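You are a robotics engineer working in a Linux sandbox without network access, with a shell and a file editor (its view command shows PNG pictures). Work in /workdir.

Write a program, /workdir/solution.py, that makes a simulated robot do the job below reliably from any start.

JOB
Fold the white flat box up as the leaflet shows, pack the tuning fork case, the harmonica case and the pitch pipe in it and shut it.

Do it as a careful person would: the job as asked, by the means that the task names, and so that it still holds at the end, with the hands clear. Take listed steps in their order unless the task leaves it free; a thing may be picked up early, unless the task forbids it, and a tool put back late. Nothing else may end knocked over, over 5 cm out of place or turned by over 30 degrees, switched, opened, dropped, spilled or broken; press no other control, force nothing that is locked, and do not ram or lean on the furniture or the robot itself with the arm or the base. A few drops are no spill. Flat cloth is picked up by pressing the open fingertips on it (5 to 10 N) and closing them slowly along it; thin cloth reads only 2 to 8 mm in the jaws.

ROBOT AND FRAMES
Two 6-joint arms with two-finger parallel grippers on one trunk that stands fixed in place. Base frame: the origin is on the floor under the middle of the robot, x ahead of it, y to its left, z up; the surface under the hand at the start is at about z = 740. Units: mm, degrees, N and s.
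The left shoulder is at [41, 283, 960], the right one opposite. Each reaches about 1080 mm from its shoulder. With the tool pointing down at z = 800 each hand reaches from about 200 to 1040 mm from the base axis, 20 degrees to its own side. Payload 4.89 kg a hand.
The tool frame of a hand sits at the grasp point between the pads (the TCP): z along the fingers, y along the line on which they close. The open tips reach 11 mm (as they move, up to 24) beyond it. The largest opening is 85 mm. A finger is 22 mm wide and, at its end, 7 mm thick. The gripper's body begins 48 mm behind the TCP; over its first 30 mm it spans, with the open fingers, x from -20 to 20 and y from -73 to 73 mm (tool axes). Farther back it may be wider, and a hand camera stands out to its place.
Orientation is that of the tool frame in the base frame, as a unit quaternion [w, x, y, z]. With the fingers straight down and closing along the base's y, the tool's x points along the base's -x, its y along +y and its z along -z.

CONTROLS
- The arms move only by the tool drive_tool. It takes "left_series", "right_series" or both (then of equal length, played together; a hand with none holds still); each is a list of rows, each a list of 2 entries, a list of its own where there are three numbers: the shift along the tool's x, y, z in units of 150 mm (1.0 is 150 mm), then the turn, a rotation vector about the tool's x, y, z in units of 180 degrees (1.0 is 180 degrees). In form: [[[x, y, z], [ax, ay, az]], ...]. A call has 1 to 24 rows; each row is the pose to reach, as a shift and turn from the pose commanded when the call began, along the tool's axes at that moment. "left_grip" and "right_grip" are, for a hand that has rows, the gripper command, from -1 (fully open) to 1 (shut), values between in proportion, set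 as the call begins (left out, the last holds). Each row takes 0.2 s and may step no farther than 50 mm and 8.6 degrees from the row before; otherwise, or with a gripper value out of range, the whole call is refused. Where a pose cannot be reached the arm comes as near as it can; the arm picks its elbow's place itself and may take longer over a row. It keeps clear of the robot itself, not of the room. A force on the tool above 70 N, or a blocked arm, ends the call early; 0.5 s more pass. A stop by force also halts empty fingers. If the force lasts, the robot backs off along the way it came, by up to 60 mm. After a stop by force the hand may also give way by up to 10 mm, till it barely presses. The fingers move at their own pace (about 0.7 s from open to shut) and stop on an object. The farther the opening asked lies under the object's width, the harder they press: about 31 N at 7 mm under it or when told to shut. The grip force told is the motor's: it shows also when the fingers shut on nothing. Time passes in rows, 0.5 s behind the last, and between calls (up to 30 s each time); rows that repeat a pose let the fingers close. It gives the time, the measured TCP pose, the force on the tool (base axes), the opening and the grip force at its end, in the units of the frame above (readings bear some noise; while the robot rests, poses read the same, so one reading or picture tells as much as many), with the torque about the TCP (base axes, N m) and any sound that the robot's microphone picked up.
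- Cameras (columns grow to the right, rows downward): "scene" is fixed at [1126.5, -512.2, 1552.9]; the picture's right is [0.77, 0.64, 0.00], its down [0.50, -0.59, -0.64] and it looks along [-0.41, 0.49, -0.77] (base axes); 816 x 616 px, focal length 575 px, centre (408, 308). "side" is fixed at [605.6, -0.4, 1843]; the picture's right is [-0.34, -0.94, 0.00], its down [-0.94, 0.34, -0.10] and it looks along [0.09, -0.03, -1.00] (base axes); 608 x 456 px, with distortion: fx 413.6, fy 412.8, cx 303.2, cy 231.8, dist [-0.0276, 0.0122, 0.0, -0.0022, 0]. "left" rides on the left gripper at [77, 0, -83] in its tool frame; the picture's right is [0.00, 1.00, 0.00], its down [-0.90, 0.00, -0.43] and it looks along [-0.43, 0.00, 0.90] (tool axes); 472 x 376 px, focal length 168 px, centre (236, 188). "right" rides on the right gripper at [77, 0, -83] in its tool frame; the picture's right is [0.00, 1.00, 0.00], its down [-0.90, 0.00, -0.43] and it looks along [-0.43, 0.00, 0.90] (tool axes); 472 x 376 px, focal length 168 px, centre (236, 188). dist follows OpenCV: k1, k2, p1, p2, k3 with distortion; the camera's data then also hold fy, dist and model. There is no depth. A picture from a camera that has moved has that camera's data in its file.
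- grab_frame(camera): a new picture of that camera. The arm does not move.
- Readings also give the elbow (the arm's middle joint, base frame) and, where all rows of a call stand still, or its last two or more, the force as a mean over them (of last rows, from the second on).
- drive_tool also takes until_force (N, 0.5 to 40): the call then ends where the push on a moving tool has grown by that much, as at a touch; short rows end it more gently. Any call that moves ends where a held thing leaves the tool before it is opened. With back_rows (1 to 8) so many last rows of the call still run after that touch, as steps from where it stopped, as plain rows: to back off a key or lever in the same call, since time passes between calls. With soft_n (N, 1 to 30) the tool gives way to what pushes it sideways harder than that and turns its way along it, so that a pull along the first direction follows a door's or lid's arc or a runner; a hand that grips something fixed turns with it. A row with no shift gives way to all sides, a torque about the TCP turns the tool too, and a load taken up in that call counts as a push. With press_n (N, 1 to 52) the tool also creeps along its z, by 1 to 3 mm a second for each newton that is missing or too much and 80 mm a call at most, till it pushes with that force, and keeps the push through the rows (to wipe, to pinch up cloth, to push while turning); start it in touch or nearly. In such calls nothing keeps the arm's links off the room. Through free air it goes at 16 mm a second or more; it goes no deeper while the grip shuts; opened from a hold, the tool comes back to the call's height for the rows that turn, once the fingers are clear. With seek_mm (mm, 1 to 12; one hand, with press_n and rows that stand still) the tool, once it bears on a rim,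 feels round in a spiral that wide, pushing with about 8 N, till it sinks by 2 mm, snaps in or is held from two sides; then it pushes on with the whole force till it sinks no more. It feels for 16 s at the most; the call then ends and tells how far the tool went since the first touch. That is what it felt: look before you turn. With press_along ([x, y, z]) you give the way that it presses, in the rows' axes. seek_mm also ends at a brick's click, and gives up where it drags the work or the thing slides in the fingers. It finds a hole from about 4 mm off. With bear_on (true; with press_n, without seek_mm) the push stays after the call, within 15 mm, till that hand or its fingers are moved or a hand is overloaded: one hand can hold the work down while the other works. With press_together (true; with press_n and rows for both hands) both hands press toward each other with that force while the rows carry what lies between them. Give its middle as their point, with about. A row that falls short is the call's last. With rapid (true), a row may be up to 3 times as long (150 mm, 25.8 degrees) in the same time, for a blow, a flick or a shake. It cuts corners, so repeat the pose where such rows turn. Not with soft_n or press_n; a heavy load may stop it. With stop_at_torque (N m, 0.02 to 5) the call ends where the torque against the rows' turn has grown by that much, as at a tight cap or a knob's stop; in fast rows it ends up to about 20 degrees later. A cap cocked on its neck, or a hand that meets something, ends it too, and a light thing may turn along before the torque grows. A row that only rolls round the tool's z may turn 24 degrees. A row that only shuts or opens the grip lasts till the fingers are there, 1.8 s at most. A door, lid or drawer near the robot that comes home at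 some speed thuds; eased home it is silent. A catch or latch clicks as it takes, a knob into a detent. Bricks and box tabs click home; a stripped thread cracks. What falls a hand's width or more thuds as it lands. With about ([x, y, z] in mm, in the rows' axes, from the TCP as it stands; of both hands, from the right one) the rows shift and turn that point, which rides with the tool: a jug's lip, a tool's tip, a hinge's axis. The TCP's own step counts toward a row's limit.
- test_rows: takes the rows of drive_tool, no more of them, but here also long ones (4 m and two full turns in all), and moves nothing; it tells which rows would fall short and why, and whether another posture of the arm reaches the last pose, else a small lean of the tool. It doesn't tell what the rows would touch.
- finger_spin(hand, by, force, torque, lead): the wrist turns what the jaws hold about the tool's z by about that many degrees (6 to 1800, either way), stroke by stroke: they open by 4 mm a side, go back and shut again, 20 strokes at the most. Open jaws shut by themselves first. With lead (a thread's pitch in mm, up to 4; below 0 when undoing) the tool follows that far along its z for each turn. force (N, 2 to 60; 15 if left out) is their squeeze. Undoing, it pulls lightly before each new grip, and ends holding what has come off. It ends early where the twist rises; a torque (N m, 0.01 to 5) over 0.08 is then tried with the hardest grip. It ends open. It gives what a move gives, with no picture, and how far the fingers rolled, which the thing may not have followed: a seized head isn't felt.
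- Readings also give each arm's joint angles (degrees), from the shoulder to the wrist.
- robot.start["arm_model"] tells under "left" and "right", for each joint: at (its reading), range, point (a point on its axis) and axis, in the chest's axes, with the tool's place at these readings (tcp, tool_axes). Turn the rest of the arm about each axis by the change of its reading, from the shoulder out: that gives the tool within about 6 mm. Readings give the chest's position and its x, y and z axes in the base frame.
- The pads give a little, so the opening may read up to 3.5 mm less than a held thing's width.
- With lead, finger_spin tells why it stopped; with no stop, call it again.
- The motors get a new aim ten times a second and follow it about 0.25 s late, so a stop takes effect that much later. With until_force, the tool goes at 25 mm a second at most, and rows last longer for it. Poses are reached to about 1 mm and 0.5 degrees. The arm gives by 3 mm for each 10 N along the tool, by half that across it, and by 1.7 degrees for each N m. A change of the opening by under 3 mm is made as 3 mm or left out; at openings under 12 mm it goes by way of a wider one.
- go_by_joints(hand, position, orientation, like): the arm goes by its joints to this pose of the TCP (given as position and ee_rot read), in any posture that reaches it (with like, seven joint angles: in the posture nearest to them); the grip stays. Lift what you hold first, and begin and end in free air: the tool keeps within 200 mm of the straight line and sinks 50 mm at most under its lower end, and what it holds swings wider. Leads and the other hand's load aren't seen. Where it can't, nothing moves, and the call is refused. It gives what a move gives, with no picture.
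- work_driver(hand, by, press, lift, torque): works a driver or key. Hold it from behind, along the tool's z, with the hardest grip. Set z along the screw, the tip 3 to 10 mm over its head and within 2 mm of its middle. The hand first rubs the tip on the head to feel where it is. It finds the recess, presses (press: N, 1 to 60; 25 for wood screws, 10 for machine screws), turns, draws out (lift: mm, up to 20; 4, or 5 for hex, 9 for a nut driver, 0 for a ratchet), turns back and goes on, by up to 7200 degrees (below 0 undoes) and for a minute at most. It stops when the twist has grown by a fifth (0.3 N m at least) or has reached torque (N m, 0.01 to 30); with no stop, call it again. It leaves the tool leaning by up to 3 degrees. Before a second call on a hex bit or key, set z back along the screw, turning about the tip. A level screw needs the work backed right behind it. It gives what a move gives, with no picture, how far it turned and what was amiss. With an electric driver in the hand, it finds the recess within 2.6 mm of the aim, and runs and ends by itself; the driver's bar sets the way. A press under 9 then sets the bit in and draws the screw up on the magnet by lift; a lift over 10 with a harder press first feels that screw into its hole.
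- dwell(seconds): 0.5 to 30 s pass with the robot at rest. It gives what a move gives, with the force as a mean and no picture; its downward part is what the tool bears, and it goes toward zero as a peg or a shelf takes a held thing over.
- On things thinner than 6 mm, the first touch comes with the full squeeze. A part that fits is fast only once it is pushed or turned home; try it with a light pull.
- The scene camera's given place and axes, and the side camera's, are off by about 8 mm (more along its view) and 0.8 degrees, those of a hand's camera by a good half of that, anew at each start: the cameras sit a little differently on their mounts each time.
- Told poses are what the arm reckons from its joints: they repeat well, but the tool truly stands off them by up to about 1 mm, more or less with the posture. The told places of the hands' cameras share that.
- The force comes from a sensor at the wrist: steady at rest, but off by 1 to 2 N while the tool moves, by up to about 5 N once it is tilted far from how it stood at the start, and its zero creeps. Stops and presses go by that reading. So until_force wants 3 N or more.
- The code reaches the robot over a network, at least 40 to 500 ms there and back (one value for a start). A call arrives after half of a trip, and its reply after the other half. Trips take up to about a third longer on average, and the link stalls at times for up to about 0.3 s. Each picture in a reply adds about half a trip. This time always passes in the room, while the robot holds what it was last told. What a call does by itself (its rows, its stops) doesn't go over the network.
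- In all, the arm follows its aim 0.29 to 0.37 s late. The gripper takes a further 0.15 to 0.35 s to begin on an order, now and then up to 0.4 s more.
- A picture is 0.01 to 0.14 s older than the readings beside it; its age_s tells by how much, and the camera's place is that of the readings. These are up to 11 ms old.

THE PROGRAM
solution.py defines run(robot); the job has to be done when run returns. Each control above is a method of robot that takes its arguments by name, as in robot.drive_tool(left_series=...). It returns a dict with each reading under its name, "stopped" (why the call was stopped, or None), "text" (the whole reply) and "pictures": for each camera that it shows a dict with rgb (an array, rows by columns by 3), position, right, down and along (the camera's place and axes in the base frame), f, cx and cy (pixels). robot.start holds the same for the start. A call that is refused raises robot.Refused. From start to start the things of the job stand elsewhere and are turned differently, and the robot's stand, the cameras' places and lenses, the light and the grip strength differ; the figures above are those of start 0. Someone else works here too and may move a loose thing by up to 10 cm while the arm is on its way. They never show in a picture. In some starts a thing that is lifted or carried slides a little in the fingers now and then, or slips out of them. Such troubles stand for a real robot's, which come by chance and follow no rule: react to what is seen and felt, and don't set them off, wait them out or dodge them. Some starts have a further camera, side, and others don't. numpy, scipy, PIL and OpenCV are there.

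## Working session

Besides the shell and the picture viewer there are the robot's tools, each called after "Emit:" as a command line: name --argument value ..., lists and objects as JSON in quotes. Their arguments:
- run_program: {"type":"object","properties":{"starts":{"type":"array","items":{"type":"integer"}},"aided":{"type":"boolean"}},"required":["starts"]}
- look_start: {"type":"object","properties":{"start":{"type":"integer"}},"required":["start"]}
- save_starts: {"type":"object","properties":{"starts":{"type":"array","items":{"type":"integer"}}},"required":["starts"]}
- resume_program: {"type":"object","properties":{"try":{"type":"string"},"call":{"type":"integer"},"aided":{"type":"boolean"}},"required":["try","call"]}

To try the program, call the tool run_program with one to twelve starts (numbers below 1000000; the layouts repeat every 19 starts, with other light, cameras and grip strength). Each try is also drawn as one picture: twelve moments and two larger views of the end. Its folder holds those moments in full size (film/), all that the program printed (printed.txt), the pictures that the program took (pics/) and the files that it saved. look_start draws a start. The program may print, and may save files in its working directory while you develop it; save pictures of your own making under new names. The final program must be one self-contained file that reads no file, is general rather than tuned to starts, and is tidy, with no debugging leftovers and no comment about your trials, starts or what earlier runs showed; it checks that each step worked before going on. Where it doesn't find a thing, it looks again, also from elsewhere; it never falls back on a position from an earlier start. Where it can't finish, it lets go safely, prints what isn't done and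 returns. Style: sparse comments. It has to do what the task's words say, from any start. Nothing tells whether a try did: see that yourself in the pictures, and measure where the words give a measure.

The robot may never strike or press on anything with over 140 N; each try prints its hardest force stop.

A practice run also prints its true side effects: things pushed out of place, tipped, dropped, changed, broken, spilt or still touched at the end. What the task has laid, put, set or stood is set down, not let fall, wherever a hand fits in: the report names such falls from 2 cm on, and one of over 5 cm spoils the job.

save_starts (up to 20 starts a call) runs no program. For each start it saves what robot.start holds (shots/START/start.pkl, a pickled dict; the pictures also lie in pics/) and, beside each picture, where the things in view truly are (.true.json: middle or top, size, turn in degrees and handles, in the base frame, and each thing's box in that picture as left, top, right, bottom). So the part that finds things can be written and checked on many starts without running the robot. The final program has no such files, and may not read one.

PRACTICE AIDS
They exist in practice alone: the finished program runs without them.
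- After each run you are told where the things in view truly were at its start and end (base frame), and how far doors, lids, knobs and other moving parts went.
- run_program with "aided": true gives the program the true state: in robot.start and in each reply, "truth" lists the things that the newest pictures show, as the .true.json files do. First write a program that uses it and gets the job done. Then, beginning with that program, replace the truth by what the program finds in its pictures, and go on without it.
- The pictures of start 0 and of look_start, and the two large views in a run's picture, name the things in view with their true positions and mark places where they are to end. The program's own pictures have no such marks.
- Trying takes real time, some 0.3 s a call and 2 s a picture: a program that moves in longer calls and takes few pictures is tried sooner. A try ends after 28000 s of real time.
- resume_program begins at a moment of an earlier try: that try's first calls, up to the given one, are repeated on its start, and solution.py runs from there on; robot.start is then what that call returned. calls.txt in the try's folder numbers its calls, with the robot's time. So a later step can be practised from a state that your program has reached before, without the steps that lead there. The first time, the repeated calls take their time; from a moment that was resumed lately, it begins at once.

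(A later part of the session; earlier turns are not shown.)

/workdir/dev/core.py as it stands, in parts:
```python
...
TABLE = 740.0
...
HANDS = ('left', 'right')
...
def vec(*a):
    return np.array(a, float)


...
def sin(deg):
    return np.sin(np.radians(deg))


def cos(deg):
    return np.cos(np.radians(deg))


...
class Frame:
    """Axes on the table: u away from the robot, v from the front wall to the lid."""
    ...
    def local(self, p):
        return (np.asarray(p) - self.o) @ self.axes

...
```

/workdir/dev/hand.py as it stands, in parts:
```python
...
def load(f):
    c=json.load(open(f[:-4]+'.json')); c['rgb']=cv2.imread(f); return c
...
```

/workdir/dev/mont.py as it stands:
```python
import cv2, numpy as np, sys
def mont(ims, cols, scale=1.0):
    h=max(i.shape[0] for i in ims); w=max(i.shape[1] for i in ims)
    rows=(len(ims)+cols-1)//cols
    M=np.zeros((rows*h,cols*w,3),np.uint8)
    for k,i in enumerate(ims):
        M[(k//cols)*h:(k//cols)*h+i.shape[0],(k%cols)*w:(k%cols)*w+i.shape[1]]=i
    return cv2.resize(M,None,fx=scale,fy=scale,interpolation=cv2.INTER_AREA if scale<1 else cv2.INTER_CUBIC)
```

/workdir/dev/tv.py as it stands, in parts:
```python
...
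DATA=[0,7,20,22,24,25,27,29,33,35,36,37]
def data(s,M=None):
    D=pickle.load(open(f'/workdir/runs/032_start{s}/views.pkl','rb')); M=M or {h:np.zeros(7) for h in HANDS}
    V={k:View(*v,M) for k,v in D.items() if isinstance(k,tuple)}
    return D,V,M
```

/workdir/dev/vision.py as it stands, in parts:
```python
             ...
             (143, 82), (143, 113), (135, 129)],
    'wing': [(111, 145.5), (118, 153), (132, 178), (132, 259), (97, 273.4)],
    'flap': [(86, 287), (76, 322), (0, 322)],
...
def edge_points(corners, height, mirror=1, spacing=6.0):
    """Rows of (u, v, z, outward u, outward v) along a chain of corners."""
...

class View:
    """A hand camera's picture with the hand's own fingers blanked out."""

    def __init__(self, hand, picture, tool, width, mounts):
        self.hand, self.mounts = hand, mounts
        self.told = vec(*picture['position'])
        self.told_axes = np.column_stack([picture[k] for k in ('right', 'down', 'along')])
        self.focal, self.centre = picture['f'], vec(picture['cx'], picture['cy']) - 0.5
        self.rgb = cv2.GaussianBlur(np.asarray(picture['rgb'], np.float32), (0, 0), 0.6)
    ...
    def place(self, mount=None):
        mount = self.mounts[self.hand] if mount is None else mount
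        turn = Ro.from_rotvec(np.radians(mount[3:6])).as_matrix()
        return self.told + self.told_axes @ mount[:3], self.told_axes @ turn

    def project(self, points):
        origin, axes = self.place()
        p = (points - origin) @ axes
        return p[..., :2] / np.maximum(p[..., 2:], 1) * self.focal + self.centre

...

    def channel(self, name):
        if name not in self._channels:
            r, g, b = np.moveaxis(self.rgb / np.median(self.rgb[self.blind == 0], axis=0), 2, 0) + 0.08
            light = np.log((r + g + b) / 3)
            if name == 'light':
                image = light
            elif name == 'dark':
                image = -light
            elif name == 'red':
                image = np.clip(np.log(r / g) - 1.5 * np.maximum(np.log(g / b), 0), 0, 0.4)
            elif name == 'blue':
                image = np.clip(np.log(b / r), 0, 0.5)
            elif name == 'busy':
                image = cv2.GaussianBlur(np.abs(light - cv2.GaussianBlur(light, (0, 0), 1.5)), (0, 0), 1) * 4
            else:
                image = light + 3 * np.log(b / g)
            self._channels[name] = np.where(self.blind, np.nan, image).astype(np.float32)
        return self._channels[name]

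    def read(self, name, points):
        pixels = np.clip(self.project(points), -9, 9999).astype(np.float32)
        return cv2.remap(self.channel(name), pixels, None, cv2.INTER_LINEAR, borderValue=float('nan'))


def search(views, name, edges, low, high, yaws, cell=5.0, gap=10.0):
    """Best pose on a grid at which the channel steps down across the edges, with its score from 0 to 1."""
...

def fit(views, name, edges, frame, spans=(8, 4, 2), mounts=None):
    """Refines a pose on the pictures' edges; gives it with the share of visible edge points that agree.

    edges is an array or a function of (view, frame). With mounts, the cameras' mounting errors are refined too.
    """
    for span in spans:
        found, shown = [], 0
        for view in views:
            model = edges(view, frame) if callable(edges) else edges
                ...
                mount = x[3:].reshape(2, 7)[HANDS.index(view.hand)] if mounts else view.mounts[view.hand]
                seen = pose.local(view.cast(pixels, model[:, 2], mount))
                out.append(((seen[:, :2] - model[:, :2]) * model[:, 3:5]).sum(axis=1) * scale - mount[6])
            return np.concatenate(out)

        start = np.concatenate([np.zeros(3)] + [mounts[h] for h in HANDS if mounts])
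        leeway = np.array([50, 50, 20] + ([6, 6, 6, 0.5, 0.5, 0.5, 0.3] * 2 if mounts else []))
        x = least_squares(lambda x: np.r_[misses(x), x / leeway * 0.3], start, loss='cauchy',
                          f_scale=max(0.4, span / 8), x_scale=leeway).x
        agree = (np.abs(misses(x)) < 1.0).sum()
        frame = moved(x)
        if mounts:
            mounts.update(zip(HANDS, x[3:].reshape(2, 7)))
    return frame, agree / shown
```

View /workdir/dev/m1.png

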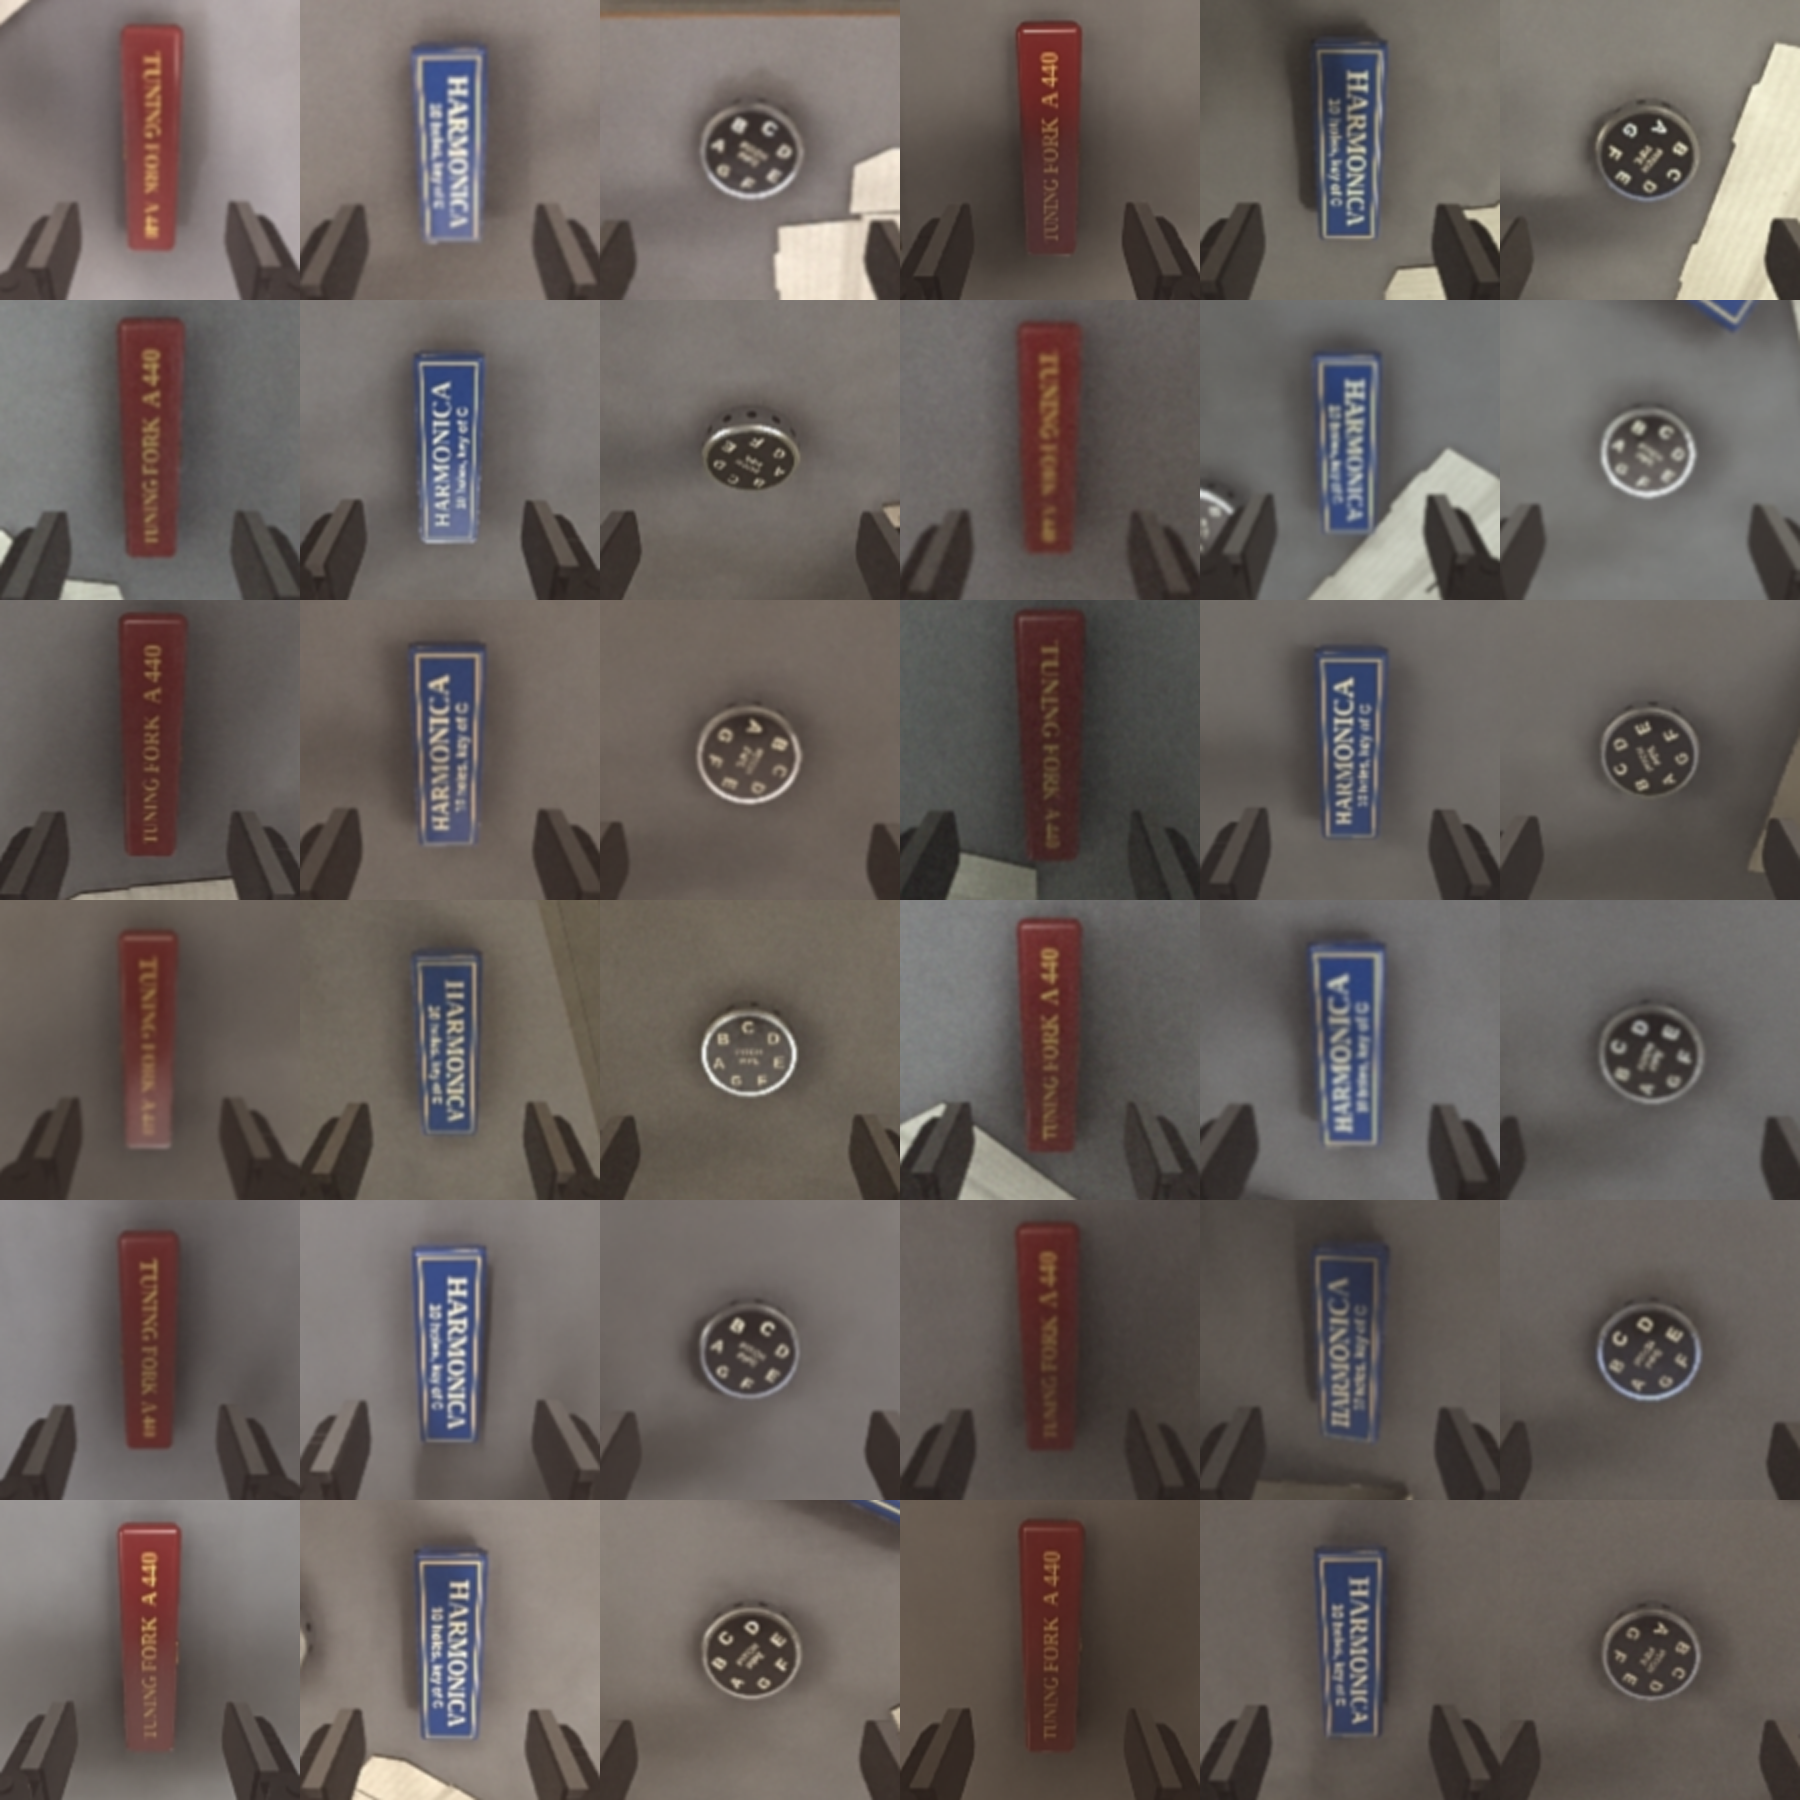

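```bash
cd /workdir; cat > dev/items.py <<'E'


class Item:
    """A thing to pack: its size, the channel it stands out in, and its place and turn in the box."""

    def __init__(self, name, size, channel, spot, turn=0):
        self.name, self.channel, self.spot, self.turn = name, channel, spot, turn
        self.length, self.width, self.height = size
        self.round = self.length == self.width
        self.frame = None

    def outline(self, height):
        if self.round:
            a = np.arange(0, 360, 12)
            return np.column_stack([cos(a) * self.width / 2, sin(a) * self.width / 2, 0 * a + height, cos(a), sin(a)])
        u, v = self.length / 2, self.width / 2
        return edge_points([(-u, -v), (u, -v), (u, v), (-u, v), (-u, -v)], height, spacing=4)

    def silhouette(self, view, frame, base):
        edges = self.outline(base + self.height)
        facing = ((frame.local(view.place()[0])[:2] - edges[:, :2]) * edges[:, 3:]).sum(axis=1) > 0
        edges[facing, 2] = base + 1
        return edges

    def spot_in(self, views, low, high):
        return search(views, self.channel, self.outline(self.height)[::2], low, high,
                      [0] if self.round else range(0, 180, 6), gap=12)

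    def measure(self, views, near, base=0):
        if not self.round:
            return fit(views, self.channel, lambda v, f: self.silhouette(v, f, base), near, (10, 5, 3))
        rim = self.outline(base + self.height)
        inner = rim * [0.88, 0.88, 1, -1, -1]
        near = search(views, 'light', np.vstack([rim, inner]), near.o[:2] - 14, near.o[:2] + 14, [0], 1.0, 1.5)[1]
        return fit(views, 'light', inner, near, (2, 1.5))


def items():
    return [Item('tuning fork case', (132, 30, 20), 'red', (-14, 52)),
            Item('harmonica case', (108, 34, 24), 'blue', (-31, -26)),
            Item('pitch pipe', (54, 54, 18), 'busy', (54, 2), -25)]
E
cat > dev/t4.py <<'E'
exec(open('/workdir/dev/tv.py').read()); exec(open('/workdir/dev/items.py').read())
cal=pickle.load(open('dev/cal.pkl','rb'))
for s in DATA:
    D,V,M=data(s,cal[s][0]); A=[V['A',h] for h in HANDS]; out=[]
    for it in items():
        t=D[it.name]; c=vec(*t['centre'][:2]); t0=time.time()
        sc,f=it.spot_in(A,(450,-600),(1100,600)); dh=lambda f:0 if it.round else (f.heading-t['yaw']+90)%180-90
        v=[V[k] for k in V if k[0]==it.name]
        sc2,f2=it.spot_in(v,c-90,c+90)
        g,ag=it.measure(v,f2); T=Frame(c,0 if it.round else (t['yaw']+90)%180-90)
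        out.append('%.2f %s %.0f > %.2f %s > %.2f %s %.1f'%(sc,np.round(f.o[:2]-c),dh(f),sc2,np.round(f2.o[:2]-c),ag,T.local(g.o)[:2],dh(g)))
    print(s,' | '.join(out))
E
sed -i 's/(132, 259), (97, 273.4)/(132, 260), (97, 274.4)/' dev/vision.py; time python3 dev/t4.py
```

```text
0 0.94 [-10.  -4.] 2 > 0.81 [ 5. -5.] > 0.72 [0.9 0.7] -0.6 | 0.86 [-4.  9.] -3 > 0.87 [5. 0.] > 0.79 [-0.2  0.6] 0.1 | 0.98 [-7.  4.] 0 > 0.96 [5. 0.] > 1.00 [-1.4  0.8] 0.0
7 0.87 [-4. -6.] 2 > 0.83 [-5. -5.] > 0.89 [1.2 0.2] 0.3 | 0.89 [-6.  5.] 2 > 0.86 [-5. -5.] > 0.41 [-1.   4.8] -0.3 | 0.99 [1. 2.] 0 > 0.96 [10.  0.] > 1.00 [ 0.4 -1.4] 0.0
20 0.94 [ -4. -11.] -1 > 0.87 [10.  0.] > 0.71 [1.6 0.8] 0.7 | 0.95 [-2.  2.] -11 > 0.92 [0. 5.] > 0.87 [ 3.1 -0.5] -0.0 | 0.88 [-21.   6.] 0 > 0.97 [0. 0.] > 1.00 [1.2 0.5] 0.0
22 0.85 [-10.  -5.] 0 > 0.86 [ 5. 10.] > 0.61 [ 1.3 -0.8] -1.1 | 0.78 [-1.  2.] 1 > 0.83 [-5. -5.] > 0.73 [ 0.5 -1.2] -0.5 | 0.67 [  6. 686.] 0 > 0.85 [0. 0.] > 1.00 [-0.5 -1.1] 0.0
24 0.91 [-6. -5.] -3 > 0.85 [-5. -5.] > 0.85 [0.2 0.9] -0.1 | 0.83 [1. 1.] -5 > 0.86 [ 0. -5.] > 0.44 [-3.8 -6.6] 0.2 | 0.85 [-225.  -30.] 0 > 0.88 [0. 0.] > 1.00 [ 0.8 -0.5] 0.0
25 0.98 [-5. -8.] -3 > 0.83 [-5. -5.] > 0.76 [0.8 1. ] -0.2 | 0.90 [-3. -3.] 2 > 0.81 [-5. -5.] > 0.44 [ 1.5 -4.8] -0.0 | 0.90 [-266. -140.] 0 > 0.93 [0. 0.] > 1.00 [-0.1 -0.1] 0.0
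27 0.94 [ -2. -11.] 0 > 0.73 [-5. 10.] > 0.78 [-5.  -1.2] 0.6 | 0.90 [-1.  1.] -3 > 0.87 [ 5. -5.] > 0.44 [-1.  -5.8] 0.0 | 0.95 [-321.  -19.] 0 > 0.73 [ 0. -5.] > 1.00 [-0.4 -0.3] 0.0
29 0.92 [ -4. -12.] 1 > 0.80 [-10.   0.] > 0.74 [-0.1  0.5] 0.6 | 0.89 [-4.  1.] 11 > 0.85 [ 0. -5.] > 0.43 [-5.  -5.5] -0.7 | 0.98 [3. 6.] 0 > 0.95 [-5. -5.] > 1.00 [0.6 1.1] 0.0
33 0.99 [-7. -5.] -3 > 0.76 [-10.   0.] > 0.79 [ 1.9 -0.2] 0.7 | 0.97 [-7.  8.] 4 > 0.80 [ 5. -5.] > 0.43 [9.1 4.9] 0.3 | 0.96 [-4.  7.] 0 > 0.91 [  0. -10.] > 1.00 [-1.2 -0.2] 0.0
35 0.94 [-9. -4.] 0 > 0.82 [-10.   0.] > 0.64 [0.5 0.4] 0.8 | 0.79 [-12.   8.] -4 > 0.74 [ 0. -5.] > 0.41 [-5.9  6.5] -0.0 | 0.69 [  7. 779.] 0 > 0.85 [ 0. -5.] > 1.00 [-1.1 -0.4] 0.0
36 0.84 [-5. -8.] 2 > 0.77 [-10.  10.] > 0.86 [-0.  -0.1] 0.4 | 0.95 [-2.  4.] -2 > 0.89 [-5.  0.] > 0.41 [0.2 5.1] -0.2 | 0.99 [-10.   0.] 0 > 0.98 [-10.   0.] > 1.00 [-0.4  0.7] 0.0
37 0.95 [-4. -7.] -2 > 0.82 [-10.   0.] > 0.85 [0.1 0.8] -0.3 | 0.93 [-5.  0.] 1 > 0.87 [5. 0.] > 0.43 [8.5 6.5] 0.6 | 0.96 [-2.  1.] 0 > 0.90 [10.  0.] > 1.00 [0.8 0.8] 0.0
real	0m6.631s
user	0m6.505s
sys	0m0.128s
```

```bash
cd /workdir; python3 - <<'E'
s=open('dev/vision.py').read()
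a=s.index("    def channel(self, name):"); b=s.index("    def read(self")
s=s[:a]+'''    def channel(self, name):
        if name not in self._channels:
            self._channels[name] = np.where(self.blind, np.nan, self._filter(name)).astype(np.float32)
        return self._channels[name]

    def _filter(self, name):
        r, g, b = np.moveaxis(self.rgb / np.median(self.rgb[self.blind == 0], axis=0), 2, 0) + 0.08
        light = np.log((r + g + b) / 3)
        if name == 'light':
            return light
        if name == 'grey':
            return light + 3 * np.log(b / g)
        if name == 'busy':
            detail = cv2.GaussianBlur(np.abs(light - cv2.GaussianBlur(light, (0, 0), 1.5)), (0, 0), 1) * 4
            coloured = np.maximum(self._filter('red'), self._filter('blue')) > 0.35
            coloured = cv2.morphologyEx(np.uint8(coloured), cv2.MORPH_OPEN, disc(3))
            return np.where(cv2.dilate(coloured, disc(9)), 0, detail)
        tint = np.log(b / r) if name == 'blue' else np.log(r / g) - 1.5 * np.maximum(np.log(g / b), 0)
        return cv2.morphologyEx(np.clip(tint, 0, 0.45), cv2.MORPH_CLOSE, disc(7))

'''+s[b:]
s=s.replace("class View:","def disc(size):\n    return cv2.getStructuringElement(cv2.MORPH_ELLIPSE, (size, size))\n\n\nclass View:")
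open('dev/vision.py','w').write(s)
s=open('dev/items.py').read()
s=s.replace("""            return fit(views, self.channel, lambda v, f: self.silhouette(v, f, base), near, (10, 5, 3))""","""            near = search(views, self.channel, self.silhouette(views[0], near, base)[::2].round(), near.o[:2] - 16,
                          near.o[:2] + 16, near.heading + np.arange(-9, 10, 3), 2.0, 3.0)[1]
            return fit(views, self.channel, lambda v, f: self.silhouette(v, f, base), near, (5, 3))""")
open('dev/items.py','w').write(s)
E
time python3 dev/t4.py
```

```text
0 0.99 [-5. -4.] -4 > 0.87 [ 5. -5.] > 0.53 [-2.9  0.5] -0.7 | 0.89 [-4.  9.] -3 > 0.94 [-5.  5.] > 0.84 [-0.1  0.6] 0.3 | 0.98 [-7.  4.] 0 > 0.96 [5. 0.] > 1.00 [-1.4  0.8] 0.0
7 0.90 [-4. -6.] 2 > 0.93 [ 0. -5.] > 0.86 [1.3 0.2] 0.4 | 0.92 [-11.   5.] 2 > 0.95 [-5. -5.] > 0.86 [-1.1 -0.4] -0.2 | 0.99 [1. 2.] 0 > 0.96 [10.  0.] > 1.00 [ 0.4 -1.4] 0.0
20 0.97 [-4. -6.] -1 > 0.89 [10. -5.] > 0.56 [-1.8  0.4] -0.7 | 0.96 [-2. -3.] -5 > 1.00 [0. 5.] > 0.86 [ 2.9 -0.5] -0.1 | 0.88 [-21.   6.] 0 > 0.97 [0. 0.] > 1.00 [1.2 0.5] 0.0
22 0.89 [ -5. -10.] 0 > 0.87 [-10.   0.] > 0.45 [1.5 0.4] 0.2 | 0.83 [-1.  7.] 1 > 0.93 [0. 0.] > 0.81 [ 0.4 -0.9] 0.0 | 0.63 [-19.  16.] 0 > 0.85 [0. 0.] > 1.00 [-0.5 -1.1] 0.0
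24 1.00 [-1.  0.] -3 > 0.93 [-5.  0.] > 0.65 [0.3 1.2] -0.2 | 0.90 [-4.  6.] 1 > 0.93 [ 0. -5.] > 0.83 [-3.7 -1. ] 0.3 | 0.78 [0. 0.] 0 > 0.88 [0. 0.] > 1.00 [ 0.8 -0.5] 0.0
25 1.00 [ 0. -3.] -3 > 0.89 [-5.  0.] > 0.49 [-2.4  1.5] 0.1 | 0.98 [-3.  2.] 2 > 0.96 [-5. -5.] > 0.84 [1.2 0.5] 0.2 | 0.82 [-11.   0.] 0 > 0.93 [0. 0.] > 1.00 [-0.1 -0.1] 0.0
27 0.97 [-2. -6.] 0 > 0.76 [-5. -5.] > 0.66 [ 1.1 -1.2] 0.8 | 0.95 [-1.  1.] -3 > 0.98 [ 5. -5.] > 0.90 [-0.8 -0.7] -0.1 | 0.84 [-11.   6.] 0 > 0.73 [ 0. -5.] > 1.00 [-0.4 -0.3] 0.0
29 0.98 [-4. -7.] 1 > 0.82 [-10.   0.] > 0.62 [0.  0.7] 1.0 | 1.00 [1. 6.] -1 > 0.92 [5. 0.] > 0.87 [2.  0.1] -0.3 | 0.98 [3. 6.] 0 > 0.95 [-5. -5.] > 1.00 [0.6 1.1] 0.0
33 1.00 [-7. -5.] -3 > 0.83 [5. 5.] > 0.57 [ 2.1 -0.9] -0.4 | 1.00 [-2.  3.] 4 > 0.96 [0. 0.] > 0.89 [ 1.4 -0.5] 0.3 | 0.96 [-4.  7.] 0 > 0.91 [  0. -10.] > 1.00 [-1.2 -0.2] 0.0
35 0.97 [-9. -4.] 0 > 0.84 [-10.   0.] > 0.49 [0.6 0.6] 0.8 | 0.82 [-12.   8.] -4 > 0.89 [-10.  -5.] > 0.69 [0.8 0.1] 0.4 | 0.66 [-3.  4.] 0 > 0.85 [ 0. -5.] > 1.00 [-1.1 -0.4] 0.0
36 0.89 [-5. -8.] 2 > 0.83 [0. 5.] > 0.85 [ 0.1 -0.1] 0.4 | 0.96 [-2.  4.] -2 > 0.98 [0. 0.] > 0.89 [0.4 0.2] 0.1 | 0.99 [-10.   0.] 0 > 0.98 [-10.   0.] > 1.00 [-0.4  0.7] 0.0
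37 0.98 [-4. -7.] -2 > 0.90 [5. 5.] > 0.74 [-3.2  1. ] -0.3 | 0.98 [0. 0.] 1 > 0.96 [5. 0.] > 0.81 [-0.4  1.1] 0.3 | 0.96 [-2.  1.] 0 > 0.90 [10.  0.] > 1.00 [0.8 0.8] 0.0
real	0m6.276s
user	0m6.348s
sys	0m0.096s
```

```bash
cd /workdir; sed -i 's/np.clip(tint, 0, 0.45)/np.clip(tint, 0, 0.9)/' dev/vision.py; python3 dev/t4.py | sed 's/[^|]*> \([^>|]*\)/\1/g'; cat > dev/t5.py <<'E'
exec(open('/workdir/dev/tv.py').read()); exec(open('/workdir/dev/items.py').read())
cal=pickle.load(open('dev/cal.pkl','rb')); ims=[]
for s in (0,22,25,27,35,37):
    D,V,M=data(s,cal[s][0])
    for it in items():
        v=[V[k] for k in V if k[0]==it.name]; t=D[it.name]; c=vec(*t['centre'][:2])
        g,ag=it.measure(v,it.spot_in(v,c-90,c+90)[1]); v=v[0]
        px=v.project(vec(*t['centre'])); im=np.clip(np.nan_to_num(v.channel(it.channel))*280,0,255).astype(np.uint8)
        im=cv2.cvtColor(cv2.resize(im,None,fx=2,fy=2),cv2.COLOR_GRAY2BGR)
        e=it.silhouette(v,g,0)
        for q in v.project(g.o+e[:,:3]@g.axes.T): cv2.circle(im,tuple(int(round(k)) for k in (q+.5)*2-.5),1,(0,0,255),-1)
        ims.append(cv2.getRectSubPix(im,(300,300),tuple(map(float,px*2))))
cv2.imwrite('/workdir/dev/m1.png',mont(ims,6))
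E
python3 dev/t5.py
```

```text
0.49 [-3.2  0.2] -0.9 |0.84 [-0.1  0.6] 0.3 |1.00 [-1.4  0.8] 0.0
0.71 [ 1.7 -0. ] 0.8 |0.86 [-1.1 -0.4] -0.2 |1.00 [ 0.4 -1.4] 0.0
0.50 [1.9 1. ] 1.1 |0.86 [ 3.5 -0.5] 0.0 |1.00 [1.2 0.5] 0.0
0.47 [2.  0.8] 0.0 |0.77 [ 0.5 -1.1] -0.3 |1.00 [-0.5 -1.1] 0.0
0.50 [-3.   1.4] -0.3 |0.83 [-4. -1.] 0.3 |1.00 [ 0.8 -0.5] 0.0
0.49 [-2.6  1.7] -0.1 |0.83 [2.1 0.5] 0.3 |1.00 [-0.1 -0.1] 0.0
0.65 [ 1.1 -1.4] 0.9 |0.84 [-0.8 -0.8] -0.2 |1.00 [-0.4 -0.3] 0.0
0.50 [0.3 1. ] 0.2 |0.86 [2.4 0.1] -0.4 |1.00 [0.6 1.1] 0.0
0.49 [2.3 0.3] 0.7 |0.89 [ 1.5 -0.5] 0.3 |1.00 [-1.2 -0.2] 0.0
0.49 [-4.2  0.8] 0.4 |0.70 [0.8 0.1] 0.4 |1.00 [-1.1 -0.4] 0.0
0.70 [-2.1  0.1] 0.1 |0.89 [0.4 0.2] 0.1 |1.00 [-0.4  0.7] 0.0
0.59 [0.6 0.1] -0.3 |0.81 [-0.4  1.1] 0.3 |1.00 [0.8 0.8] 0.0
```

View /workdir/dev/m1.png

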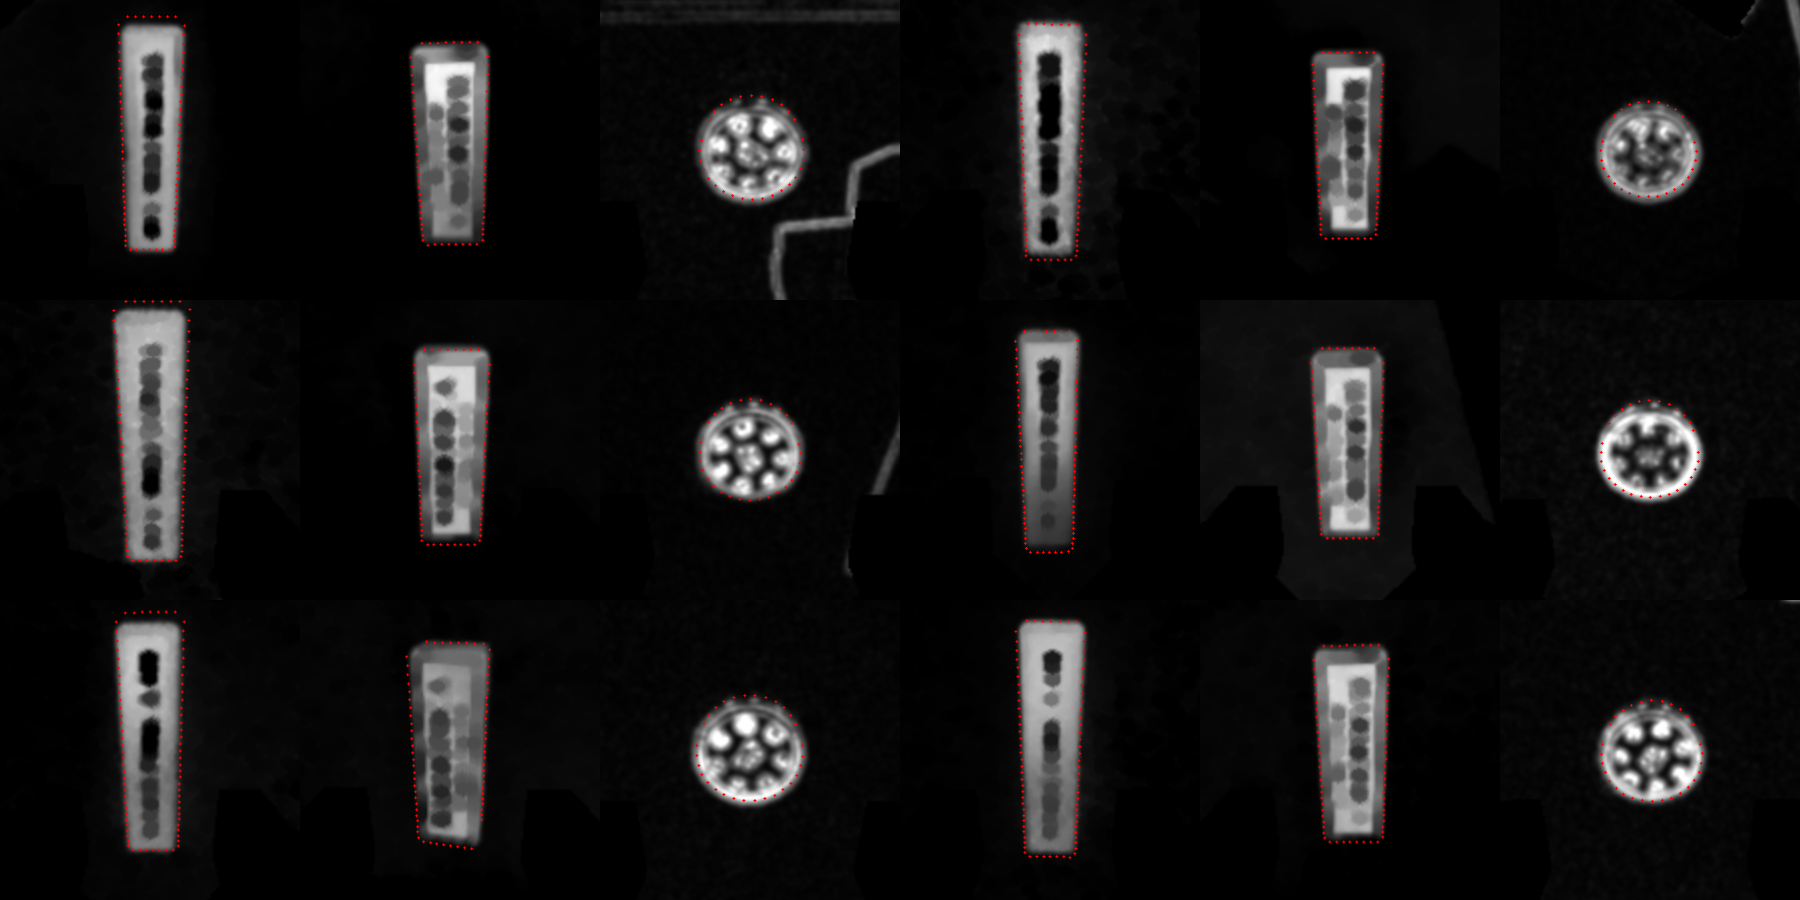

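```bash
cd /workdir; sed -i 's/np.clip(tint, 0, 0.9)/np.clip(tint, 0, 0.4)/' dev/vision.py; python3 - <<'E'
s=open('dev/items.py').read()
s=s.replace("spot, turn=0):\n        self.name, self.channel, self.spot, self.turn = name, channel, spot, turn","spot, turn=0, bevel=0.0):\n        self.name, self.channel, self.spot, self.turn, self.bevel = name, channel, spot, turn, bevel")
s=s.replace("edges = self.outline(base + self.height)\n        facing","edges = self.outline(base + self.height - self.bevel)\n        edges[:, :2] -= edges[:, 3:] * self.bevel\n        facing")
s=s.replace("edges[facing, 2] = base + 1","edges[facing, 2] = base + self.bevel")
s=s.replace("(-14, 52))","(-14, 52), bevel=1.0)")
open('dev/items.py','w').write(s)
E
python3 dev/t4.py | sed 's/[^|]*> \([^>|]*\)/\1/g'
```

```text
0.86 [-0.1  1.3] -0.7 |0.86 [0.1 0.7] 0.3 |1.00 [-1.4  0.8] 0.0
0.76 [ 0.2 -0.4] 0.8 |0.86 [-1.  -0.4] -0.2 |1.00 [ 0.4 -1.4] 0.0
0.89 [0.6 0.7] -0.1 |0.87 [ 2.7 -0.5] -0.1 |1.00 [1.2 0.5] 0.0
0.93 [ 0.2 -0.5] -0.0 |0.81 [ 0.5 -0.9] -0.0 |1.00 [-0.5 -1.1] 0.0
0.81 [-0.7  0.4] -0.1 |0.83 [-3.2 -0.9] 0.3 |1.00 [ 0.8 -0.5] 0.0
0.90 [-0.2  0.7] 0.1 |0.87 [1.  0.5] 0.3 |1.00 [-0.1 -0.1] 0.0
0.88 [ 0.1 -1. ] 0.1 |0.89 [-0.7 -0.7] -0.1 |1.00 [-0.4 -0.3] 0.0
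0.85 [-1.2 -0. ] 0.5 |0.84 [-4.7  0.1] -0.4 |1.00 [0.6 1.1] 0.0
0.96 [ 0.8 -0.5] 0.2 |0.89 [ 1.4 -0.5] 0.3 |1.00 [-1.2 -0.2] 0.0
0.93 [-0.5 -0.3] 0.4 |0.67 [0.9 0.1] 0.4 |1.00 [-1.1 -0.4] 0.0
0.79 [-0.9  0.2] -0.4 |0.89 [0.5 0.2] -0.0 |1.00 [-0.4  0.7] 0.0
0.84 [-1.   0.3] -0.1 |0.81 [-0.2  1.1] 0.3 |1.00 [0.8 0.8] 0.0
```

```bash
cd /workdir; for c in 0.2 0.28; do sed -i "s/np.clip(tint[^)]*)/np.clip(tint * 0.4 \/ $c, 0, 0.4)/" dev/vision.py; python3 dev/t4.py | cut -c1-190; done
```

```text
0 0.98 [-5. -4.] -4 > 0.89 [ 5. -5.] > 0.59 [-0.6  2.4] -0.5 | 0.77 [-4.  4.] 3 > 1.00 [-5.  5.] > 0.60 [-0.1  0.2] 0.2 | 0.98 [-7.  4.] 0 > 0.96 [5. 0.] > 1.00 [-1.4  0.8] 0.0
7 0.86 [-4. -1.] 2 > 0.98 [ 0. -5.] > 0.57 [-0.2  1.7] 0.3 | 0.79 [-6.  5.] -4 > 0.99 [ 0. -5.] > 0.89 [-1.7 -0.2] -0.3 | 0.99 [1. 2.] 0 > 0.95 [0. 0.] > 1.00 [ 0.4 -1.4] 0.0
20 0.96 [ -4. -11.] -1 > 0.89 [10. -5.] > 0.55 [ 0.1 -0.8] 0.2 | 0.62 [-2.  2.] -5 > 1.00 [0. 0.] > 0.64 [1.8 0.2] -0.1 | 0.88 [-21.   6.] 0 > 0.97 [0. 0.] > 1.00 [1.2 0.5] 0.0
22 0.77 [ -5. -10.] 0 > 0.83 [ 5. 10.] > 0.57 [-0.5 -1.6] 0.1 | 0.80 [-1.  7.] 1 > 1.00 [ 5. -5.] > 0.70 [-0.5 -1.5] -0.3 | 0.63 [-19.  16.] 0 > 0.85 [0. 0.] > 1.00 [-0.5 -1.1] 0.0
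24 1.00 [-1.  0.] -3 > 0.97 [5. 0.] > 0.51 [-1.3 -0.5] -0.2 | 0.89 [-4.  1.] 1 > 0.99 [ 0. -5.] > 0.87 [ 2.1 -0.8] 0.3 | 0.78 [0. 0.] 0 > 0.88 [0. 0.] > 1.00 [ 0.8 -0.5] 0.0
25 1.00 [ 0. -8.] -3 > 0.95 [-5.  0.] > 0.54 [-0.8 -0.4] -0.1 | 0.95 [-3.  2.] 2 > 1.00 [-5. -5.] > 0.57 [-0.3  1.1] 0.2 | 0.82 [-11.   0.] 0 > 0.93 [0. 0.] > 1.00 [-0.1 -0.1] 0.0
27 0.99 [-2. -6.] 0 > 0.95 [0. 0.] > 0.50 [-0.9  0.2] -0.2 | 0.80 [-1.  6.] -3 > 0.99 [ 0. -5.] > 0.63 [-1.2 -0.2] -0.2 | 0.84 [-11.   6.] 0 > 0.73 [ 0. -5.] > 1.00 [-0.4 -0.3] 0.0
29 0.98 [-4.  3.] -5 > 0.84 [-10.   0.] > 0.55 [-1.5  1.3] -0.2 | 1.00 [-4.  1.] -1 > 0.98 [ 0. -5.] > 0.51 [-3.8  0.2] 0.7 | 0.98 [3. 6.] 0 > 0.95 [-5. -5.] > 1.00 [0.6 1.1] 0.0
33 1.00 [-2. -5.] -3 > 0.91 [5. 5.] > 0.59 [ 0.4 -1.9] 0.5 | 1.00 [-2.  3.] -2 > 1.00 [5. 0.] > 0.89 [ 0.7 -0.5] 0.3 | 0.96 [-4.  7.] 0 > 0.91 [  0. -10.] > 1.00 [-1.2 -0.2] 0.0
35 0.86 [-4. -9.] 0 > 0.91 [5. 5.] > 0.60 [-1.1 -1.4] 0.5 | 0.63 [-2.  3.] -4 > 0.99 [ 0. -5.] > 0.87 [0.4 0.8] 0.2 | 0.54 [-263.  524.] 0 > 0.89 [-10.   0.] > 1.00 [-1.1 -0.4] 0.0
36 0.80 [ 0. -3.] 2 > 0.94 [ 0. -5.] > 0.54 [-1.4 -1.6] 0.7 | 0.90 [-7. -1.] -2 > 1.00 [0. 0.] > 0.61 [-0.1 -0.4] -0.2 | 0.99 [-10.   0.] 0 > 0.98 [-10.   0.] > 1.00 [-0.4  0.7] 0.0
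37 0.93 [-4. -7.] -2 > 0.99 [5. 5.] > 0.56 [-1.5 -0.7] -0.4 | 0.94 [0. 0.] 1 > 1.00 [0. 5.] > 0.71 [-0.2  0.8] 0.7 | 0.96 [-2.  1.] 0 > 0.90 [10.  0.] > 1.00 [0.8 0.8] 0.0
0 0.98 [-5. -4.] -4 > 0.88 [ 5. -5.] > 0.62 [-0.4  1.9] -0.6 | 0.83 [-4.  9.] -3 > 0.99 [-5.  5.] > 0.87 [0.2 0.6] 0.3 | 0.98 [-7.  4.] 0 > 0.96 [5. 0.] > 1.00 [-1.4  0.8] 0.0
7 0.87 [-4. -1.] 2 > 0.97 [ 0. -5.] > 0.60 [0.  1.3] 0.2 | 0.83 [-6.  5.] -4 > 0.97 [ 0. -5.] > 0.89 [-1.4 -0.4] -0.3 | 0.99 [1. 2.] 0 > 0.96 [10.  0.] > 1.00 [ 0.4 -1.4] 0.0
20 0.97 [ -4. -11.] -1 > 0.91 [10.  0.] > 0.60 [ 0.4 -0.4] 0.3 | 0.81 [-2.  2.] -5 > 1.00 [0. 0.] > 0.94 [ 2.2 -0.7] 0.1 | 0.88 [-21.   6.] 0 > 0.97 [0. 0.] > 1.00 [1.2 0.5] 0.0
22 0.86 [ -5. -10.] 0 > 0.85 [ 5. 10.] > 0.68 [-0.3 -1. ] 0.2 | 0.86 [-6.  7.] 1 > 0.98 [ 5. -5.] > 0.87 [ 0.  -1.2] -0.3 | 0.63 [-19.  16.] 0 > 0.85 [0. 0.] > 1.00 [-0.5 -1.1] 0.0
24 1.00 [-1.  0.] -3 > 0.96 [-5.  0.] > 0.59 [-1.  -0.1] -0.2 | 0.94 [-4.  1.] 1 > 0.98 [ 0. -5.] > 0.86 [-1.9 -0.9] 0.4 | 0.78 [0. 0.] 0 > 0.88 [0. 0.] > 1.00 [ 0.8 -0.5] 0.0
25 1.00 [ 0. -8.] -3 > 0.93 [-5.  0.] > 0.60 [-0.4  1.6] -0.3 | 1.00 [-3.  2.] 2 > 0.99 [ 0. -5.] > 0.89 [0.3 0.7] 0.2 | 0.82 [-11.   0.] 0 > 0.93 [0. 0.] > 1.00 [-0.1 -0.1] 0.0
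27 0.99 [-7. -6.] 0 > 0.87 [-5. -5.] > 0.59 [-0.4 -1.6] 0.5 | 0.92 [-1.  1.] -3 > 0.99 [0. 0.] > 1.00 [-0.9 -0.8] -0.2 | 0.84 [-11.   6.] 0 > 0.73 [ 0. -5.] > 1.00 [-0.4 -0.3] 0.0
29 0.98 [ 1. -7.] -5 > 0.84 [-10.   0.] > 0.71 [-1.3  0.6] -0.5 | 1.00 [1. 1.] -1 > 0.96 [ 0. -5.] > 0.86 [-4.2  0.2] -0.1 | 0.98 [3. 6.] 0 > 0.95 [-5. -5.] > 1.00 [0.6 1.1] 0.0
33 1.00 [-2. -5.] -3 > 0.88 [5. 5.] > 0.62 [ 0.6 -1.4] 0.6 | 1.00 [-2.  3.] -2 > 1.00 [0. 0.] > 0.89 [ 1.  -0.5] 0.3 | 0.96 [-4.  7.] 0 > 0.91 [  0. -10.] > 1.00 [-1.2 -0.2] 0.0
35 0.90 [-4. -9.] 0 > 0.88 [5. 5.] > 0.65 [-1.  -0.9] 0.7 | 0.72 [-12.   8.] -4 > 0.95 [-5. -5.] > 0.80 [0.8 0.6] -0.0 | 0.54 [-263.  524.] 0 > 0.85 [ 0. -5.] > 1.00 [-1.1 -0.4] 0.0
36 0.81 [ 0. -3.] 2 > 0.90 [ 0. -5.] > 0.65 [-1.1  0.8] -0.2 | 0.94 [-2.  4.] -2 > 1.00 [0. 0.] > 0.89 [0.3 0.2] -0.2 | 0.99 [-10.   0.] 0 > 0.98 [-10.   0.] > 1.00 [-0.4  0.7] 0.0
37 0.96 [-4. -7.] -2 > 0.96 [5. 5.] > 0.60 [-1.1 -0.3] -0.2 | 1.00 [0. 0.] 1 > 0.98 [0. 5.] > 0.83 [-3.1  1.1] 0.5 | 0.96 [-2.  1.] 0 > 0.90 [10.  0.] > 1.00 [0.8 0.8] 0.0
```

```bash
cd /workdir; sed -i "s/np.clip(tint[^)]*)/np.clip(tint, 0, 0.4)/; s/mounts=None):/mounts=None, slack=1.0):/; s/f_scale=max(0.4, span \/ 8)/f_scale=max(0.4 * slack ** 2, span \/ 8)/; s/(np.abs(misses(x)) < 1.0)/(np.abs(misses(x)) < slack)/" dev/vision.py; sed -i 's/near, (5, 3))/near, (5, 4), slack=2.5)/' dev/items.py;  python3 dev/t4.py | sed 's/[^|]*> \([^>|]*\)/\1/g'
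cat > dev/t6.py <<'E'
exec(open('/workdir/dev/tv.py').read())
cal=pickle.load(open('dev/cal.pkl','rb')); ims=[]
def table_edge(views,box):
    x,y=np.meshgrid(np.arange(340,760,1.),np.arange(-480,481,8.),indexing='ij'); grid=np.dstack([x,y,0*x+TABLE])
    q=box.local(grid); free=(np.abs(q[...,0])>160)|(np.abs(q[...,1]-68)>270)
    steps=[]
    for v in views:
        im=np.where(free,v.read('grey',grid),np.nan); steps.append(im[12:]-im[:-12])
    steps=np.hstack(steps); n=np.isfinite(steps).sum(1)
    score=np.nansum(np.clip(steps,-.25,.25),1)/np.maximum(n,40)
    return x[6:-6,0],score
for s in DATA:
    D,V,M=data(s,cal[s][0]); b=Frame(*cal[s][1:]); out=[]
    for ks in (('A',),('B1',),('A','B1','B2','B3')):
        x,sc=table_edge([V[k,h] for k in ks for h in HANDS],b); i=sc.argmax(); w=np.maximum(sc-sc[i]/2,0)*(abs(x-x[i])<15)
        out.append('%.0f %.2f/%.2f'%(w@x/w.sum(),sc[i],sc[abs(x-x[i])>25].max()))
    print(s,s%19,out)
E
python3 dev/t6.py
```

```text
1.00 [-0.2  1.1] -0.4 |0.97 [-0.3  0.6] 0.1 |1.00 [-1.4  0.8] 0.0
1.00 [0.2 0.2] 0.4 |0.84 [-1.5 -0.4] -0.1 |1.00 [ 0.4 -1.4] 0.0
1.00 [0.6 0.5] 0.1 |1.00 [ 2.5 -0.5] -0.1 |1.00 [1.2 0.5] 0.0
1.00 [-0.1 -0.4] -0.0 |0.80 [-0.6 -1.3] -0.7 |1.00 [-0.5 -1.1] 0.0
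1.00 [-0.8  0.8] -0.4 |0.89 [ 2.5 -0.9] 0.4 |1.00 [ 0.8 -0.5] 0.0
1.00 [-0.2  0.8] -0.1 |0.96 [0.1 0.5] 0.3 |1.00 [-0.1 -0.1] 0.0
0.97 [-0.6 -1. ] 0.3 |0.96 [-1.1 -0.9] -0.3 |1.00 [-0.4 -0.3] 0.0
1.00 [-1.2  0.1] 0.2 |0.86 [1.3 0.1] -0.3 |1.00 [0.6 1.1] 0.0
1.00 [ 0.8 -0.6] 0.4 |0.90 [ 0.5 -0.5] 0.3 |1.00 [-1.2 -0.2] 0.0
1.00 [-0.9 -0.3] 0.4 |0.79 [0.3 0.6] 0.5 |1.00 [-1.1 -0.4] 0.0
1.00 [-0.9 -0.2] 0.3 |1.00 [-0.2  0.2] -0.0 |1.00 [-0.4  0.7] 0.0
1.00 [-1.   0.6] -0.5 |0.89 [-0.4  1.2] 0.6 |1.00 [0.8 0.8] 0.0
0 0 ['601 0.25/0.08', '600 0.25/0.11', '600 0.25/0.06']
7 7 ['552 0.25/0.09', '551 0.25/0.10', '552 0.25/0.10']
20 1 ['603 0.25/0.10', '602 0.25/0.09', '602 0.25/0.07']
22 3 ['552 0.25/0.07', '550 0.23/0.05', '551 0.25/0.05']
24 5 ['502 0.25/0.04', '503 0.25/0.08', '503 0.25/0.08']
25 6 ['719 0.01/0.01', '451 0.25/0.05', '451 0.25/0.05']
27 8 ['552 0.25/0.10', '551 0.24/0.09', '551 0.25/0.09']
29 10 ['744 0.09/0.01', '452 0.25/0.07', '452 0.25/0.08']
33 14 ['501 0.25/0.11', '501 0.25/0.07', '501 0.25/0.07']
35 16 ['551 0.25/0.05', '550 0.25/0.07', '551 0.25/0.06']
36 17 ['602 0.25/0.13', '601 0.25/0.15', '601 0.25/0.09']
37 18 ['609 0.05/0.03', '452 0.25/0.05', '452 0.25/0.05']
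```

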